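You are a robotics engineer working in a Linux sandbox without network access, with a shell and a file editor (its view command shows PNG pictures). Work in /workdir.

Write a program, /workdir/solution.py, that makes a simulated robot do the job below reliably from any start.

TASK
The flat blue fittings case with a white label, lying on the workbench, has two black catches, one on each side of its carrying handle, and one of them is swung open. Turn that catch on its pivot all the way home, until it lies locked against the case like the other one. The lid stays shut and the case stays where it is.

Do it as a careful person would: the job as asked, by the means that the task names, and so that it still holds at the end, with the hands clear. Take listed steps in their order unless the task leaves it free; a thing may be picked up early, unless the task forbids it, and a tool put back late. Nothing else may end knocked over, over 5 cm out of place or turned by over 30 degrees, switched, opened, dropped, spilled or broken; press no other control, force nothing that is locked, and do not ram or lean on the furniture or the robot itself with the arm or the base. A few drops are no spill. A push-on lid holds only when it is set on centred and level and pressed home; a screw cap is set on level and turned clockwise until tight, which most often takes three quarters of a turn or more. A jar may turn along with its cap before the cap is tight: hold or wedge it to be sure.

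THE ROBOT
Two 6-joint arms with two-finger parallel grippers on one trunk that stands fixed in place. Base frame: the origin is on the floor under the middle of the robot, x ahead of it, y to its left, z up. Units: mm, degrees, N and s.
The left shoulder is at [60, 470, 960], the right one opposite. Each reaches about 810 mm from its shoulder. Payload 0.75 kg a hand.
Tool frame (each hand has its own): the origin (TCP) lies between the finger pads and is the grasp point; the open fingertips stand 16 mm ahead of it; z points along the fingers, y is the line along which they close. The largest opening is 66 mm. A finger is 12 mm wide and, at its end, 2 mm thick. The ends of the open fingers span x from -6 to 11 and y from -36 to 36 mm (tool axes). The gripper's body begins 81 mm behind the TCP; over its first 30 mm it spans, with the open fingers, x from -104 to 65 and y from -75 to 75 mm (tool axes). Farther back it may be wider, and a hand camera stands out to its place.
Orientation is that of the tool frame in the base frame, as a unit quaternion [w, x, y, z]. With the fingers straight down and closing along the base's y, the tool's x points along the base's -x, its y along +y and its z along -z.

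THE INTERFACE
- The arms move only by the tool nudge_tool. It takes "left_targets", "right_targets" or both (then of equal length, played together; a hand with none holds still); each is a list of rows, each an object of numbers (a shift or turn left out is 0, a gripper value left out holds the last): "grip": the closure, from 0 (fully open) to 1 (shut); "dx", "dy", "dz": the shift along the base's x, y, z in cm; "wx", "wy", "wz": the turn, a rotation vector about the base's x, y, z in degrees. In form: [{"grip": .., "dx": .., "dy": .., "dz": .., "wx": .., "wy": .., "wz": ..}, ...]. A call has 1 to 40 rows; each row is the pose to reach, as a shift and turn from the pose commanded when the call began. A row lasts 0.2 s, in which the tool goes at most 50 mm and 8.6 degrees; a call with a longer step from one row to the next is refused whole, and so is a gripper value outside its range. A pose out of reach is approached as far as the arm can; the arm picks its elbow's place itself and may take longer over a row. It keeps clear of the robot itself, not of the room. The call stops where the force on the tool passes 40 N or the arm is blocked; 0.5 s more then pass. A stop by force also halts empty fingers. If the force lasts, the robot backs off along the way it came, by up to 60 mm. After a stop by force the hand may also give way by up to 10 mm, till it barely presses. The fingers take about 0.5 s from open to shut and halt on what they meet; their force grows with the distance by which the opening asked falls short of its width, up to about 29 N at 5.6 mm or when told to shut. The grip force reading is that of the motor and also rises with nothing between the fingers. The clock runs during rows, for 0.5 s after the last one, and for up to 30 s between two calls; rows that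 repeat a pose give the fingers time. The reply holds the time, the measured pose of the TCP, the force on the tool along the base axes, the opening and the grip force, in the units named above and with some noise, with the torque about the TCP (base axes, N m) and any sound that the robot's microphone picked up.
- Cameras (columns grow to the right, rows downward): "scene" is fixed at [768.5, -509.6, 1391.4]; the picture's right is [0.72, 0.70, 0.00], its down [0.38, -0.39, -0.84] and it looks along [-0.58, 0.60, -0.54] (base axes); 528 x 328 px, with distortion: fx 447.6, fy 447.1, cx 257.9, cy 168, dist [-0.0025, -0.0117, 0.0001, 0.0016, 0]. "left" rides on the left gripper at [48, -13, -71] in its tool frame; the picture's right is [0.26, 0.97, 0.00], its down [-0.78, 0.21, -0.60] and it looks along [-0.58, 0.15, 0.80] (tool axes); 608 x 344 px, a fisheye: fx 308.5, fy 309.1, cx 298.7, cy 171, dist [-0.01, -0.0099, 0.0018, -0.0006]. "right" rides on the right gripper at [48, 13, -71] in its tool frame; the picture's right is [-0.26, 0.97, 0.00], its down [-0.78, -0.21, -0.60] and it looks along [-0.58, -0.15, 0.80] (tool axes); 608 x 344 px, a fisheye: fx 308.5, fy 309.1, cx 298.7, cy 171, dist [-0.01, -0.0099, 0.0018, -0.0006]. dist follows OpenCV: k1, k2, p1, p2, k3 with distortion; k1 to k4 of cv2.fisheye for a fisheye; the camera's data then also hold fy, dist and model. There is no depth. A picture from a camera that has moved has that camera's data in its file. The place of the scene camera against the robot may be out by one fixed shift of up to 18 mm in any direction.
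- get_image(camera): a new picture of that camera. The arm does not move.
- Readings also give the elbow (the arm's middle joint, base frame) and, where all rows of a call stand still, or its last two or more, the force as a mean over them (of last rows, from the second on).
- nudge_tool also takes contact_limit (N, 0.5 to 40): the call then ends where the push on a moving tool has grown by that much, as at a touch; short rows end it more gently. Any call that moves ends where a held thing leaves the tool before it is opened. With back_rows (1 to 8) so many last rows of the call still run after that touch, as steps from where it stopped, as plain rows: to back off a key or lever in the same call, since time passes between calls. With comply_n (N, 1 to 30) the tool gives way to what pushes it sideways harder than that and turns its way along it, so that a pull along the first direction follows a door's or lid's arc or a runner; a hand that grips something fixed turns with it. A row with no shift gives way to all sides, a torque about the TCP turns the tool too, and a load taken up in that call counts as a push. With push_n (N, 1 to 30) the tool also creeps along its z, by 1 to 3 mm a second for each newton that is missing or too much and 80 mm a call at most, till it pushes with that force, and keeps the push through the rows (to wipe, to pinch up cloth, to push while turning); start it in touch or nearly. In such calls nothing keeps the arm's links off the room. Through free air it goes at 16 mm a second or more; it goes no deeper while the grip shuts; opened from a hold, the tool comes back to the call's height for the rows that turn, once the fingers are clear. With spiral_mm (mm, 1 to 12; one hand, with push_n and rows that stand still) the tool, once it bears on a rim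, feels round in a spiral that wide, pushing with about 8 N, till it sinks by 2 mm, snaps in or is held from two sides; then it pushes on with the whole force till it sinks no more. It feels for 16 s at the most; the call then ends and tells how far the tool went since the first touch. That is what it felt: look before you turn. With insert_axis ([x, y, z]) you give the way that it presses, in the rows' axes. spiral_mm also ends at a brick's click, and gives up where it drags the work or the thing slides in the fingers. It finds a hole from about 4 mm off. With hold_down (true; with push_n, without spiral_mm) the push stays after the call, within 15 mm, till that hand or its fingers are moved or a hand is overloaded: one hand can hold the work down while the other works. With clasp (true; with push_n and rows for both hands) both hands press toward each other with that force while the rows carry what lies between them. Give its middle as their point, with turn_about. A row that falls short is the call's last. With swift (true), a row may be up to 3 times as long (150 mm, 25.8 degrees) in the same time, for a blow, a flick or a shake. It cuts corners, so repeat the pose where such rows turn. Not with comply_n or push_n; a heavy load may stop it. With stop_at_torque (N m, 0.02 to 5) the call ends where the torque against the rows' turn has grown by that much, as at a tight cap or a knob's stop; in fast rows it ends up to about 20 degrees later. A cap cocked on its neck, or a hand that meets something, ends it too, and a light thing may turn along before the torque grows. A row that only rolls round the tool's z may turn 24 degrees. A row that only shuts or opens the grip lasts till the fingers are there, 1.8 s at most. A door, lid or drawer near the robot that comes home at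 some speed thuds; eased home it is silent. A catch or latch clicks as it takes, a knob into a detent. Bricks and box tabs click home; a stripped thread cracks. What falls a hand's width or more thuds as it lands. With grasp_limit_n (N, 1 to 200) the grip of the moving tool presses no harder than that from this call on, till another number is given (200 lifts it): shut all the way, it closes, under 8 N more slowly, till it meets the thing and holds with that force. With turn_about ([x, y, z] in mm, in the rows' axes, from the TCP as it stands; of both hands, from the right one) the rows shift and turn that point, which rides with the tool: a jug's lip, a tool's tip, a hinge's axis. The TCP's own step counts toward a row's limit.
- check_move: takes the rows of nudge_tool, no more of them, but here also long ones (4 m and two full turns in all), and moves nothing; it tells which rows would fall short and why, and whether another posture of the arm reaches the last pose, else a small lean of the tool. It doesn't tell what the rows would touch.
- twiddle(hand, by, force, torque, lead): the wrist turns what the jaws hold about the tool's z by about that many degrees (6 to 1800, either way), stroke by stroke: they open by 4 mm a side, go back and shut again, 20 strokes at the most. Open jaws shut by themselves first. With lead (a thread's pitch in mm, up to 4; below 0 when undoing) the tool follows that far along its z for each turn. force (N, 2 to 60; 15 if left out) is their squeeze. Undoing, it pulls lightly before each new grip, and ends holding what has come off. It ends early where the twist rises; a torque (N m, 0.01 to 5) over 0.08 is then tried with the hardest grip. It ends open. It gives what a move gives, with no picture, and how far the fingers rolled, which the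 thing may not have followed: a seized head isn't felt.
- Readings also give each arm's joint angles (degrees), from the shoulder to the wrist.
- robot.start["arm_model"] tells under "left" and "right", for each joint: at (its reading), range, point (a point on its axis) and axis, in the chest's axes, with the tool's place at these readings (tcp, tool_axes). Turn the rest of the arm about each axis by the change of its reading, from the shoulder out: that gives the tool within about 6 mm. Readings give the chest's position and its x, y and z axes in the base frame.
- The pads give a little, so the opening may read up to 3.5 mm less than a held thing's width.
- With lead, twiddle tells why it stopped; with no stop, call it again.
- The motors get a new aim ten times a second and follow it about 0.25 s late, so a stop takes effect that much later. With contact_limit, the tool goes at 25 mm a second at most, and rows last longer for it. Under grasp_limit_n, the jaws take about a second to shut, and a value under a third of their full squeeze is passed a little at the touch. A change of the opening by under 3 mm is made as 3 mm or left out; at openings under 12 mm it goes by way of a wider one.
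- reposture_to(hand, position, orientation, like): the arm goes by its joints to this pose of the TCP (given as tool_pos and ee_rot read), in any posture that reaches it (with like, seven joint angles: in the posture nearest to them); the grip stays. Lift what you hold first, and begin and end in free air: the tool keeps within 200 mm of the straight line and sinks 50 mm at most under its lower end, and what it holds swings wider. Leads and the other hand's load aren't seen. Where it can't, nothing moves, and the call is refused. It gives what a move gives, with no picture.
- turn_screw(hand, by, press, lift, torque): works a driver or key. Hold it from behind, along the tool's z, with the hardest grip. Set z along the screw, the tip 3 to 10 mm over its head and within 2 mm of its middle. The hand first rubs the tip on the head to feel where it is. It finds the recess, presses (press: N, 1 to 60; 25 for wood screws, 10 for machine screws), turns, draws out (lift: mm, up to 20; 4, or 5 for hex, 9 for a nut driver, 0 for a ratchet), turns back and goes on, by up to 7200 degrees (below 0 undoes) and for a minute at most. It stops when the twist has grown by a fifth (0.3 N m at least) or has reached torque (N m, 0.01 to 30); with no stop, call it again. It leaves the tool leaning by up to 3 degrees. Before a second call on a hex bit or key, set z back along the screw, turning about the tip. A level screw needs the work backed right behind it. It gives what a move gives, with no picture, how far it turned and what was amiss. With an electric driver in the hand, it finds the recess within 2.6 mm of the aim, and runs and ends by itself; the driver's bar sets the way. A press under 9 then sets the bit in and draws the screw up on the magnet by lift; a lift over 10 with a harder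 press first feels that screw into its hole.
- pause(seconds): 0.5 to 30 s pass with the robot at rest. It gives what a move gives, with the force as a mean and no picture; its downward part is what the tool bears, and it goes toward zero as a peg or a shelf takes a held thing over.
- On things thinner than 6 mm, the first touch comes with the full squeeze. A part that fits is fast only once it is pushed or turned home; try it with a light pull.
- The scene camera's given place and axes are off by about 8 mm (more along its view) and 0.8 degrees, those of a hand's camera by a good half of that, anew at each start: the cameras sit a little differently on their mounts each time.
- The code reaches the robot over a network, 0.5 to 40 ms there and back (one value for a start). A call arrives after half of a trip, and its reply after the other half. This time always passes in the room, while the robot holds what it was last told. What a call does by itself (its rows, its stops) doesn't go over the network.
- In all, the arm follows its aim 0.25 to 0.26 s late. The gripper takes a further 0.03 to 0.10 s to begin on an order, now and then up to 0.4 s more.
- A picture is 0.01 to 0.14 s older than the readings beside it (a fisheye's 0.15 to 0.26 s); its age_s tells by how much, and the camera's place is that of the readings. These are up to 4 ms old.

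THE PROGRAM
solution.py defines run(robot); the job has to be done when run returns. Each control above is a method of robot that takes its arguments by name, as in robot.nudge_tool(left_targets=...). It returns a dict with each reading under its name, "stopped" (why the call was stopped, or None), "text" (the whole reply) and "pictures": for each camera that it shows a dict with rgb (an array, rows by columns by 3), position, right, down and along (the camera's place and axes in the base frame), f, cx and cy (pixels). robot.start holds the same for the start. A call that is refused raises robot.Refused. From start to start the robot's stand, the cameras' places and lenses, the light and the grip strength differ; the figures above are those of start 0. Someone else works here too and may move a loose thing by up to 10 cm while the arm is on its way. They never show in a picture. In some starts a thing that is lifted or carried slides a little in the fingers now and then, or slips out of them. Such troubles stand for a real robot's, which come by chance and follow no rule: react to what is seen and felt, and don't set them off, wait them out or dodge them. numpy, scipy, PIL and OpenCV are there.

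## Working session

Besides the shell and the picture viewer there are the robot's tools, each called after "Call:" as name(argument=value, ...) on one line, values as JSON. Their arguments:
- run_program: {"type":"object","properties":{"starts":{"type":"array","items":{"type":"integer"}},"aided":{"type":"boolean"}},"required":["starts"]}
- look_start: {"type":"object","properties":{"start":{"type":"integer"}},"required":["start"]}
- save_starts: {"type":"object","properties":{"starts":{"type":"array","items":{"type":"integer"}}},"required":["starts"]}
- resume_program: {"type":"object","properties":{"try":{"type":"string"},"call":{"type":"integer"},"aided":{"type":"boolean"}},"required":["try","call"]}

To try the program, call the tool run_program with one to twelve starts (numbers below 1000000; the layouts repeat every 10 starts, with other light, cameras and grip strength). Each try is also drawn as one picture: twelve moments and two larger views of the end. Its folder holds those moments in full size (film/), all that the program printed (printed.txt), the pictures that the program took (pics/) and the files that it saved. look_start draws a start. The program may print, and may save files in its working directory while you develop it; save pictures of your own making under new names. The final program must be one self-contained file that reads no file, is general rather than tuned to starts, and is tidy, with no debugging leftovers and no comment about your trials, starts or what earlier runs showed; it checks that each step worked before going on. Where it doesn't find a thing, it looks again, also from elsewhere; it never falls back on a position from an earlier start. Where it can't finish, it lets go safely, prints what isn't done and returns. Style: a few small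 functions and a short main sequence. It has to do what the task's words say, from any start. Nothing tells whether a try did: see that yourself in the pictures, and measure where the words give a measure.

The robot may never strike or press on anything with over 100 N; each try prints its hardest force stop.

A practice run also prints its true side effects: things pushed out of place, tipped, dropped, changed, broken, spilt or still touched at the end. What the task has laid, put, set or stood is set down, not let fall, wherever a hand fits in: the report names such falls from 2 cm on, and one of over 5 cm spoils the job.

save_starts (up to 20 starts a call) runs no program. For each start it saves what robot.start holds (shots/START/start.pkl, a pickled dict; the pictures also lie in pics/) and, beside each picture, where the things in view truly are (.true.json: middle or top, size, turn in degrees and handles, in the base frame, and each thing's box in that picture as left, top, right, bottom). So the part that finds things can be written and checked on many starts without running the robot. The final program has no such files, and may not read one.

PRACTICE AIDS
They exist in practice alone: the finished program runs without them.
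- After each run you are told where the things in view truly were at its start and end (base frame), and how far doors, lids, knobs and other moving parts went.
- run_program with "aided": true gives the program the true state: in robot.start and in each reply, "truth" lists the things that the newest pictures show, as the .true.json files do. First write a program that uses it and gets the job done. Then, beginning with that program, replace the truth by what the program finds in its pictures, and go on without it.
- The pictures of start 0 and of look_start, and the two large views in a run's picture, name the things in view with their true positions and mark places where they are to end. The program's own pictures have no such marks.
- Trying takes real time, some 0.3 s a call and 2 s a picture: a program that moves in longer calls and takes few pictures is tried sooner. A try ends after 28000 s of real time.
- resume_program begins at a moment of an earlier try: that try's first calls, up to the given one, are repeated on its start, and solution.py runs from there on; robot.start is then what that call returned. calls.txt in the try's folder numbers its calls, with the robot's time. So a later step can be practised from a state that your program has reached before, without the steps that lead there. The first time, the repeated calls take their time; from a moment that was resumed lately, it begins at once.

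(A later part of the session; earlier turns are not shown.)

```bash
cd /workdir; cat solution.py
```

```text
"""Turns the open catch of the blue fittings case home with the right hand.

The hand's camera finds the case by fitting a model of it to the picture. The shut
fingers swing the catch up from below. The case is too light to push against, so the
last degrees are a pinch: one pad bears down on the lid, the other presses the catch.

Case frame (mm): origin on the bench under the middle of the front face, x into the
case, y to the left, z up. A catch is named by the sign of its y.
"""
from contextlib import suppress
from itertools import product

import cv2
import numpy as np
from scipy.ndimage import map_coordinates, maximum_filter
from scipy.optimize import least_squares
from scipy.spatial.transform import Rotation

BLUE, BLACK = 1, 2
LID_TOP = 70.4
PIVOT = np.array([-4.0, 100, 30])
LOCKED, AJAR, HALFWAY, OPEN = 0, 5.5, 35, 70  # angles of a catch; ajar, it rests against its detent

TIP = np.array([0, 0, 15.5])  # between the fingertips, in the tool frame
FINGER = np.array([[18.5, 53.4, -29], [9.1, 34.7, 15.9], [9.1, 33, 15.9], [-0.6, 33, 15.3], [-18.8, 37.9, -36]])
KNUCKLE = np.array([[18, 36, -29], [18.5, 54, -29], [26, 36, -43], [26, 62, -43],
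                    [22, 38, -62], [22, 70, -62], [-19, 38, -36], [-25, 38, -62]])
STIFFNESS = np.array([170, 200, 1, 230, 25, 70, 15])  # of the joints, N m per radian
PINCH_OPEN, PINCH_SHUT = 1 - 48 / 66, 1 - 27 / 66  # grips; shut, the pad still stays on the lid
LOADS = 21, 23  # N on the lid, press by press; with the joints' friction, more sets off the stop on force
LOOKOUTS = (-190, 5), (-150, 12), (-230, 0), (-100, 12), (-280, 0), (-170, 3)  # y of the hand and its azimuth

CUBE = np.array(list(product((-1, 1), repeat=3)))
BALL = np.array([v / np.linalg.norm(v) for v in product((-1, 0, 1), repeat=3) if any(v)])


class Setback(Exception):
    """A step did not work out."""


# ---- The model of the case: convex parts, each a colour and its corners

def turn(rotvec):
    return Rotation.from_rotvec(rotvec, degrees=True).as_matrix()


def block(low, high, radius=0):
    low, high = np.array(low), np.array(high)
    corners = (low + high) / 2 + CUBE * ((high - low) / 2 - radius)
    return (corners[:, None] + radius * BALL).reshape(-1, 3)


def case_parts(angles):
    parts = [(BLUE, block([0, -150, 0], [228, 150, 55], 7)),
             (BLUE, block([1, -152.5, 56], [227, 152.5, LID_TOP], 7))]
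    handle = np.array([[-3, 45, 28.4], [-25, 45, 28.4], [-32, 42, 28.4], [-34.7, 35, 28.4]])
    handle = np.vstack([handle, handle[::-1] * [1, -1, 1]])
    for a, b in zip(handle, handle[1:]):
        parts.append((BLACK, np.minimum(np.vstack([a + 6 * BALL, b + 6 * BALL]), [0, np.inf, np.inf])))
    catch = (block([-10.3, -18, -2], [-7, 18, 44]), block([-7, -18, 33], [0, 18, 37]),
             block([-3, -18, -3], [3, 18, 3], 1))
    for side, angle in angles.items():
        parts += [(BLACK, corners @ turn([0, -angle, 0]).T + PIVOT * [1, side, 1]) for corners in catch]
    return parts


# ---- Seeing. A pose (R, t) takes a model's points into the camera's frame.

def camera_axes(pic):
    return np.array([pic['right'], pic['down'], pic['along']], float).T


def sample(image, uv, order=1, beyond=0):
    return map_coordinates(image, [uv[..., 1], uv[..., 0]], order=order, cval=beyond)


class View:
    """A picture of the hand's fisheye camera, with the fingers masked out."""

    def __init__(self, pic, mount_axes, mount, grip):
        self.pic = pic
        rgb = pic['rgb'].astype(np.float32)
        self.blue = cv2.GaussianBlur(rgb[..., 2] - rgb[..., 0], (0, 0), 0.8)
        shapes = np.vstack([FINGER, KNUCKLE[:1]]), KNUCKLE
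        fingers = [(BLACK, (v - [0, 33 * grip, 0]) * [1, side, 1]) for v in shapes for side in (1, -1)]
        self.hidden = cv2.dilate(self.draw(fingers, mount_axes.T, -mount @ mount_axes)[0], np.ones((11, 11)))
        self.vote = np.clip((self.blue - 20) / 20, -1, 1) * (self.hidden == 0)

    def project(self, points):
        radius = np.hypot(points[..., 0], points[..., 1]) + 1e-9
        angle = np.arctan2(radius, points[..., 2])
        scale = angle * np.polyval([*self.pic['dist'][::-1], 1], angle ** 2) / radius
        return points[..., :2] * scale[..., None] * [self.pic['f'], self.pic['fy']] + [self.pic['cx'], self.pic['cy']]

    def normals(self, points, along):
        step = self.project(points + 0.01 * along) - self.project(points)
        return step[:, ::-1] * [1, -1] / (np.linalg.norm(step, axis=1)[:, None] + 1e-12)

    def draw(self, parts, R, t):
        """Returns the painted parts and their outlines: colours, model points and outward normals."""
        labels, outlines = np.zeros(self.blue.shape, np.uint8), []
        for colour, corners in parts:
            seen = corners @ R.T + t
            flat = Rotation.align_vectors([[0, 0, 1]], [seen.mean(0)])[0].apply(seen)
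            flat = flat[:, :2] / np.maximum(flat[:, 2:], 1)
            hull = cv2.convexHull(flat.astype(np.float32), returnPoints=False)[:, 0]
            counts = np.minimum(100 * np.linalg.norm(flat[np.roll(hull, -1)] - flat[hull], axis=1) + 1, 150).astype(int)
            rim = np.vstack([np.linspace(corners[i], corners[j], n, endpoint=False)
                             for i, j, n in zip(hull, np.roll(hull, -1), counts)])
            cv2.fillPoly(labels, [np.round(16 * self.project(rim @ R.T + t)).astype(np.int32)], colour, shift=4)
            step = np.roll(rim, -1, 0) - rim
            rim = rim + step / 2
            outlines.append((np.full(len(rim), colour), rim, self.normals(rim @ R.T + t, step @ R.T)))
        return labels, [np.concatenate(column) for column in zip(*outlines)]

    def slide(self, parts, R, t, far=70):
        """Shifts the model across the picture to where it best covers the blue; returns the score and t."""
        labels, (_, rim, _) = self.draw(parts, R, t)
        pattern = np.where(labels == BLUE, 1.0, -1.0 * (cv2.dilate(labels, np.ones((25, 25))) > 0))
        scores = cv2.matchTemplate(np.pad(self.vote, far), pattern.astype(np.float32), cv2.TM_CCORR)
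        _, score, _, at = cv2.minMaxLoc(scores)
        rim = rim @ R.T + t
        in_view = sample(self.hidden, self.project(rim), 0, 1) == 0
        middle = np.median(rim[in_view], axis=0) if in_view.any() else t
        du, dv = (np.array(at) - far) / self.pic['f']
        return score, t + np.cross([-dv, du, 0], middle)

    def match_edges(self, parts, R, t, reach):
        """Pairs the model's visible edges with steps in blueness up to reach pixels away."""
        labels, (colour, rim, normal) = self.draw(parts, R, t)
        uv = self.project(rim @ R.T + t)
        inside, outside = sample(labels, uv - 1.8 * normal, 0, 9), sample(labels, uv + 2.2 * normal, 0, 9)
        visible = (inside == colour) & (outside < colour) & (sample(self.hidden, uv, 0, 1) == 0)
        rim, uv, normal, outside = rim[visible], uv[visible], normal[visible], outside[visible]
        offsets = np.arange(-reach - 1, reach + 1.1, 0.5)
        profile = sample(self.blue, uv[:, None] + offsets[:, None] * normal[:, None], beyond=np.nan)
        rise = np.nan_to_num(profile[:, 4:] - profile[:, :-4]) * np.where(outside == BLUE, 1, -1)[:, None]
        at, top = rise.argmax(1), rise.max(1)
        weight = np.maximum(rise - 0.6 * top[:, None], 0) * (abs(np.arange(rise.shape[1]) - at[:, None]) <= 4)
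        offset = weight @ offsets[2:-2] / (weight.sum(1) + 1e-9)
        found = (top > 6) & (at > 0) & (at < rise.shape[1] - 1)
        return rim[found], (uv + offset[:, None] * normal)[found], normal[found], len(rim)

    def fit(self, parts, R, t, reaches=(30, 22, 14, 10, 6, 4, 3, 3)):
        """Returns the share of the model's edges that fit the picture, and the refined pose."""
        for reach in reaches:
            rim, uv, normal, total = self.match_edges(parts, R, t, reach)

            def misfit(x):
                gaps = self.project(rim @ (R @ turn(x[:3])).T + t + x[3:]) - uv
                return np.r_[(gaps * normal).sum(1), 0.5 * x[:3], 0.1 * x[3:]]

            best = least_squares(misfit, np.zeros(6), loss='cauchy', f_scale=reach / 4)
            R, t = R @ turn(best.x[:3]), t + best.x[3:]
        return (abs(best.fun[:-6]) < 1.2).sum() / max(total, 150), R, t

    def locate(self, options, R, t):
        """Fits each option (angles of the catches) from a guessed pose, and from around it while none fits well."""
        fits = []
        for shift in 20 * np.vstack([np.zeros(3), np.eye(3), -np.eye(3)]):
            for angles in options:
                parts = case_parts(angles)
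                fits.append((*self.fit(parts, R, self.slide(parts, R, t + shift)[1]), angles))
            best = max(fits, key=lambda fit: fit[0])
            if best[0] > 0.7:
                break
        return best

    def search(self):
        """Finds a rough pose of the case, lying level, on the picture's largest patch of blue."""
        at = cv2.minMaxLoc(cv2.GaussianBlur(np.maximum(self.vote, 0), (0, 0), 25))[3]
        du, dv = (np.array(at) - [self.pic['cx'], self.pic['cy']]) / self.pic['f']
        ray, parts, guesses = turn(np.degrees([-dv, du, 0]))[:, 2], case_parts({}), []
        for yaw, distance in product(range(-36, 37, 12), np.geomspace(280, 800, 10)):
            R = camera_axes(self.pic).T @ turn([0, 0, yaw])
            guesses.append((*self.slide(parts, R, distance * ray - R @ [100, 0, 50]), R))
        _, t, R = max(guesses, key=lambda guess: guess[0])
        return R, t


def find_mount(views, mount_axes, mount):
    """Finds where the camera really sits in the tool frame, from the outline of the open fingers."""
    edges = [(FINGER[i] * [1, side, 1], FINGER[i + 1] * [1, side, 1], n)
             for i, n in ((0, 20), (2, 10), (3, 20)) for side in (1, -1)]
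    rim = np.vstack([np.linspace(a, b, n) for a, b, n in edges])
    along = np.vstack([np.tile(b - a, (n, 1)) for a, b, n in edges])
    smooth = [cv2.GaussianBlur(np.sqrt(view.pic['rgb'].astype(np.float32)), (0, 0), 1) for view in views]
    slopes = [np.stack([cv2.Sobel(image, -1, 1, 0), cv2.Sobel(image, -1, 0, 1)], -1) for image in smooth]
    normal = views[0].normals((rim - mount) @ mount_axes, along @ mount_axes)

    def scan(middle, step, span):
        places = middle + step * (np.moveaxis(np.indices([2 * span + 1] * 3), 0, -1) - span)
        uv = np.round(views[0].project((rim - places[..., None, :]) @ mount_axes)).astype(int)
        u, v = np.moveaxis(np.clip(uv, 0, np.array(smooth[0].shape[1::-1]) - 1), -1, 0)
        edge = np.array([np.linalg.norm((slope[v, u] * normal[:, None]).sum(-1), axis=-1) for slope in slopes])
        scores = (edge / (edge + 3)).mean((0, -1))
        peaks = scores == maximum_filter(scores, 3)
        return sorted(zip(scores[peaks], places[peaks].tolist()), reverse=True)

    return np.array(max(scan(place, 0.3, 4)[0] for _, place in scan(mount, 1.25, 14)[:12])[1])


# ---- The hand

def pointing(azimuth, pitch):
    """Tool axes with the fingers pitched down, the camera under them and the jaws level."""
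    return turn([0, 0, azimuth]) @ turn([0, pitch - 90, 0]) @ np.diag([-1, 1, -1])


def rows_to(shift, rotvec, grip, step=25):
    count = int(max(np.linalg.norm(shift) / step, np.linalg.norm(rotvec) / 7)) + 1
    keys = 'dx', 'dy', 'dz', 'wx', 'wy', 'wz'
    return [dict(zip(keys, (np.r_[shift, rotvec] / [10, 10, 10, 1, 1, 1] * k / count).tolist()), grip=float(grip))
            for k in range(1, count + 1)]


class Hand:
    """The right hand. Its readings drift with posture, so each look sets the case anew among them."""

    def __init__(self, robot):
        self.robot, self.grip, self.clicked = robot, 0, False
        self.read(robot.start)
        self.aim, self.aim_axes = self.tip, self.axes
        pic = robot.start['pictures']['right']
        self.mount_axes = self.axes.T @ camera_axes(pic)
        self.mount = self.axes.T @ (pic['position'] - self.tip) + TIP
        self.open_views = []

    def read(self, reply):
        self.reply = reply
        self.axes = Rotation.from_quat(np.roll(reply['right_ee_rot'], -1)).as_matrix()
        self.tip = reply['right_tool_pos'] + self.axes @ TIP
        self.force = np.array(reply.get('right_mean force', reply['right_wrist_force']))
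        self.clicked |= 'click' in str(reply.get('heard'))

    def move(self, tip, axes, grip=None, step=25, rest=1):
        """Commands a pose of the fingertips in the base frame."""
        grip = self.grip if grip is None else grip
        shift = (tip - axes @ TIP) - (self.aim - self.aim_axes @ TIP)
        rows = rows_to(shift, Rotation.from_matrix(axes @ self.aim_axes.T).as_rotvec(degrees=True), grip, step)
        self.read(self.robot.nudge_tool(right_targets=rows + rows[-1:] * rest))
        self.aim, self.aim_axes, self.grip = np.array(tip), axes, grip
        if self.reply['stopped']:
            self.aim, self.aim_axes = self.tip, self.axes
            raise Setback('the arm was stopped')

    def go(self, point, axes, **how):
        """Commands a pose of the fingertips in the case's frame."""
        self.move(self.origin + self.frame @ point, self.frame @ axes, **how)

    def steer(self, point, advance=True):
        """Corrects the fingertips toward a point of the case, sideways by the wrist, which lags least."""
        error, ahead = self.origin + self.frame @ point - self.tip, self.axes[:, 2]
        if not advance:
            error -= error @ ahead * ahead
        if np.linalg.norm(error) > 1.5:
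            self.move(self.aim + error, turn(np.degrees(np.cross(ahead, error) / 215)) @ self.aim_axes, step=8)

    def joints(self):
        """Returns the axis of each joint and a point on it, in the base frame."""
        model, axes, points = self.robot.start['arm_model']['right'], [], []
        R, t = np.transpose(self.reply['chest axes']), np.array(self.reply['chest position'])
        for axis, point, at, angle in zip(model['axis'], model['point'], model['at'], self.reply['right_joint angles']):
            axes.append(R @ axis)
            points.append(R @ point + t)
            swing = turn(axes[-1] * (angle - at))
            R, t = swing @ R, swing @ (t - points[-1]) + points[-1]
        return np.array(axes), np.array(points)

    def press(self, newtons):
        """Presses down harder by so many newtons, by winding up the soft joints, and eases any strain along the arm."""
        axes, points = self.joints()
        out = (self.tip - points[0]) * [1, 1, 0]
        out /= np.linalg.norm(out)
        force = [0, 0, -newtons] + 0.5 * (self.force @ out) * out
        levers = np.cross(axes, self.tip - points)
        wind = levers @ force / 1000 / STIFFNESS
        self.move(self.aim + wind @ levers, turn(np.degrees(wind @ axes)) @ self.aim_axes, step=4, rest=2)

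    def view(self):
        pic = self.robot.get_image(camera='right')['pictures']['right']
        view = View(pic, self.mount_axes, self.mount, self.grip)
        if self.grip == 0 and len(self.open_views) < 3:
            self.open_views.append(view)
            if len(self.open_views) == 3:
                self.mount = find_mount(self.open_views, self.mount_axes, self.mount)
        return view

    def look(self, *options, search=False):
        """Locates the case in a new picture; returns the option that fits best."""
        view = self.view()
        camera, tip_seen = camera_axes(view.pic), (TIP - self.mount) @ self.mount_axes
        R, t = view.search() if search else (camera.T @ self.frame, tip_seen + (self.origin - self.tip) @ camera)
        share, R, t, angles = view.locate(options, R, t)
        if share < 0.55 or (camera @ R)[2, 2] < np.cos(np.radians(12)):
            raise Setback('the case is not where it was expected')
        self.frame, self.origin = camera @ R, self.tip + camera @ (t - tip_seen)
        return angles


# ---- The steps

def catches(side, *angles):
    return [{side: angle, -side: LOCKED} for angle in angles]


def make_room(robot):
    """Draws the idle left hand out of the right arm's way."""
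    if robot.nudge_tool(left_targets=rows_to([-30, 80, 30], [0, 0, 0], 0))['stopped']:
        print('The left hand was stopped short.')


def find_case(hand, y, azimuth):
    """Searches for the case from a lookout, then faces its front."""
    hand.move([340, y, 1100], pointing(azimuth, 82), grip=0)
    hand.look({}, search=True)
    hand.go([-170, 20, 130], pointing(azimuth, 38))


def find_open_catch(hand, side):
    """Returns the side of the open catch. Once that is known, the catch may be part way home."""
    options = catches(side, OPEN, HALFWAY, AJAR) if side else catches(1, OPEN, LOCKED) + catches(-1, OPEN)
    angles = hand.look(*options)
    if max(angles.values()) == LOCKED:
        raise Setback('no open catch is to be seen')
    return max(angles, key=angles.get)


def swing_up(hand, side):
    """Slips the shut fingertips under the open catch and lifts it along its arc."""
    pivot = PIVOT * [1, side, 1]
    hand.go(pivot + [-90, -8, 25], pointing(5, 25))
    angles = hand.look(*catches(side, OPEN, HALFWAY, AJAR))
    if angles[side] == AJAR:
        return
    hand.go(pivot + [-70, -4, 8], pointing(5, 25), grip=1)
    for _ in range(2):
        hand.steer(pivot + [-62, -3, 2])
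    hand.look(angles)
    for point in [-50, -1, -4], [-39, 0, -8], [-39, 0, -8]:
        hand.steer(pivot + point)
    for point in [-37, 0, 6], [-30, 0, 20], [-21, 0, 32], [-17, 0, 37]:
        hand.steer(pivot + point, advance=False)


def pinch_pose(side):
    """The fingertips' place and axes with one pad on the lid behind the catch and the other in front of it."""
    axes = pointing(47, 51) @ turn([0, 0, -20])
    pad = np.array([6, -33 * (1 - PINCH_OPEN), 16])
    return [16, side * PIVOT[1] - 25, LID_TOP] - axes @ (pad - TIP), axes


def inspect(hand, side):
    """Returns the angle of the raised catch, seen edge-on from just above it."""
    place, axes = pinch_pose(side)
    hand.go(place + [-70, -60, 55], pointing(15, 45))
    hand.go(place + [-45, -45, 28], axes, grip=PINCH_OPEN)
    if hand.look(*catches(side, LOCKED, AJAR, HALFWAY, OPEN))[side] > AJAR:
        raise Setback('the catch did not swing up')
    hand.go(place + [-12, -12, 14], axes)
    return hand.look(*catches(side, AJAR, LOCKED))[side]


def bear_on_lid(hand, side, load):
    """Sets one pad on the lid behind the catch and presses it down, so that it grips."""
    place, axes = pinch_pose(side)
    hand.go(place + [1, 1, 3], axes, step=8)
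    hand.go(place + [1, 1, -8], axes, step=4)
    for _ in range(12):
        if np.abs((hand.tip - hand.origin) @ hand.frame - place).max() > 8:
            break
        if hand.force[2] >= load - 2:
            return
        hand.press(min(4, load - 1 - hand.force[2]))
    raise Setback('the finger did not come down on the lid')


def pinch_home(hand):
    """Closes the other pad on the catch, twists the hand for more force until it clicks, and opens."""
    held = hand.aim_axes
    axis = held[:, 2] + [0, 0, -0.8]
    for angle in range(2, 17, 2):
        hand.move(hand.aim, turn(angle * axis / np.linalg.norm(axis)) @ held, grip=PINCH_SHUT, rest=0)
        if hand.clicked:
            break
    hand.move(hand.aim, held, grip=PINCH_OPEN, rest=0)


def let_go(hand):
    """Opens a pinch, then takes the load off the lid and lifts the hand clear."""
    for _ in range(3):
        with suppress(Setback):
            if hand.grip < 1 and hand.reply['right_width'] < 45:
                hand.move(hand.aim, hand.aim_axes, grip=PINCH_OPEN, rest=0)
            hand.move(hand.tip + [0, 0, 80], hand.axes)
            hand.move(hand.aim + [-40, -20, 20], hand.aim_axes)
            return


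def lock(hand, side):
    """Presses the raised catch home and checks that it lies locked."""
    for load in LOADS:
        if inspect(hand, side) == LOCKED and hand.clicked:
            return
        bear_on_lid(hand, side, load)
        pinch_home(hand)
        let_go(hand)
    if inspect(hand, side) != LOCKED:
        raise Setback('the catch did not lock')


def run(robot):
    make_room(robot)
    hand, side = Hand(robot), None
    for lookout in LOOKOUTS:
        try:
            find_case(hand, *lookout)
            side = find_open_catch(hand, side)
            swing_up(hand, side)
            lock(hand, side)
            print('The catch is locked.')
            return
        except (Setback, robot.Refused) as why:
            print('Setback:', why)
        finally:
            let_go(hand)
    print('Not done: the catch is not locked.')
```

View /workdir/runs/028_start2124/film.png

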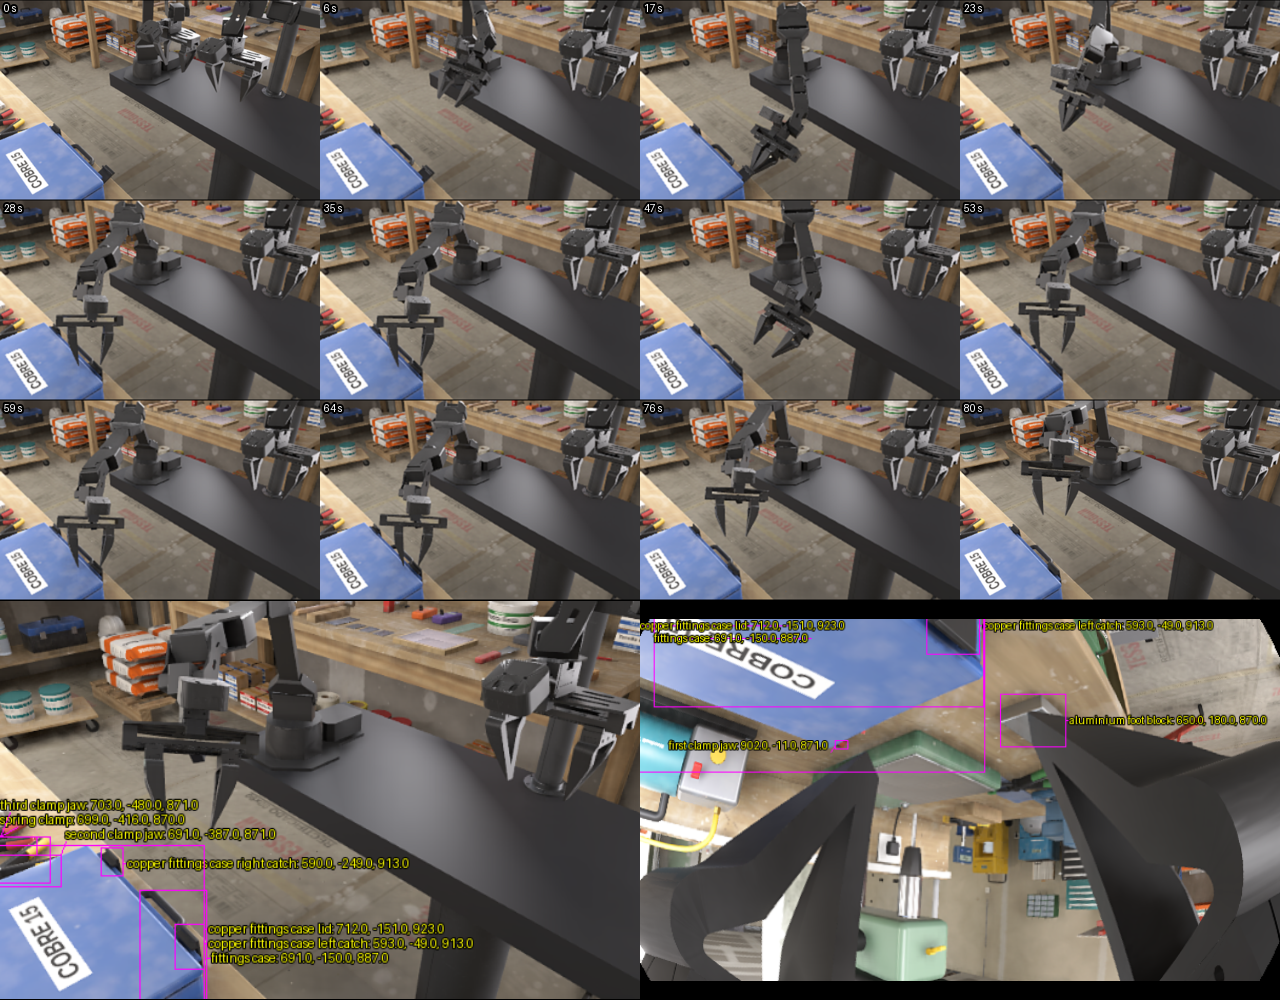

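```bash
cd /workdir; ls runs/028_start1343/pics runs/028_start1232/pics; grep -n -i -h "stop" runs/028_start*/printed.txt | sort | uniq -c; for d in runs/028_start*; do echo $d $(md5sum < $d/solution.py | cut -c1-8) $(tr '\n' '|' < $d/printed.txt) $(tail -1 $d/calls.txt); done
```

```text
runs/028_start1232/pics:
000_left.json
000_left.png
000_right.json
000_right.png
000_scene.json
000_scene.png
003_right.json
003_right.png
006_right.json
006_right.png
008_right.json
008_right.png
012_right.json
012_right.png
023_right.json
023_right.png
025_right.json
025_right.png
038_right.json
038_right.png
041_right.json
041_right.png
043_right.json
043_right.png
047_right.json
047_right.png
049_right.json
049_right.png

runs/028_start1343/pics:
000_left.json
000_left.png
000_right.json
000_right.png
000_scene.json
000_scene.png
003_right.json
003_right.png
008_right.json
008_right.png
011_right.json
011_right.png
013_right.json
013_right.png
017_right.json
017_right.png
028_right.json
028_right.png
030_right.json
030_right.png
046_right.json
046_right.png
049_right.json
049_right.png
      3 1:Setback: the arm was stopped
runs/028_start1010 acfe4ed4 The catch is locked.| 38 46.9 s nudge_tool
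runs/028_start1121 acfe4ed4 The catch is locked.| 37 46.2 s nudge_tool
runs/028_start1232 acfe4ed4 Setback: the arm was stopped|The catch is locked.| 43 53.3 s nudge_tool
runs/028_start1343 acfe4ed4 Setback: the case is not where it was expected|The catch is locked.| 42 57.0 s nudge_tool
runs/028_start1454 acfe4ed4 The catch is locked.| 37 46.5 s nudge_tool
runs/028_start1565 acfe4ed4 The catch is locked.| 37 45.3 s nudge_tool
runs/028_start1676 acfe4ed4 The catch is locked.| 39 47.8 s nudge_tool
runs/028_start1787 acfe4ed4 The catch is locked.| 37 46.9 s nudge_tool
runs/028_start1898 acfe4ed4 The catch is locked.| 37 44.6 s nudge_tool
runs/028_start1909 acfe4ed4 The catch is locked.| 40 51.7 s nudge_tool
runs/028_start2011 acfe4ed4 Setback: the arm was stopped|The catch is locked.| 61 79.0 s nudge_tool
runs/028_start2124 acfe4ed4 Setback: the arm was stopped|The catch is locked.| 64 80.0 s nudge_tool
```

View /workdir/runs/028_start1343/pics/003_right.png

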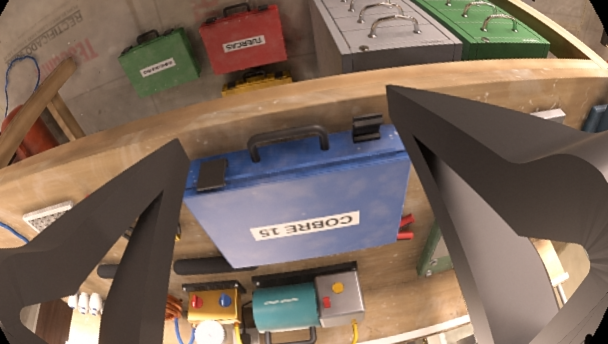

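View /workdir/runs/028_start1343/pics/008_right.png

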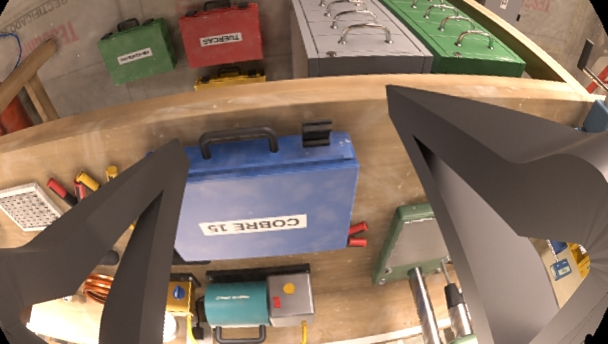

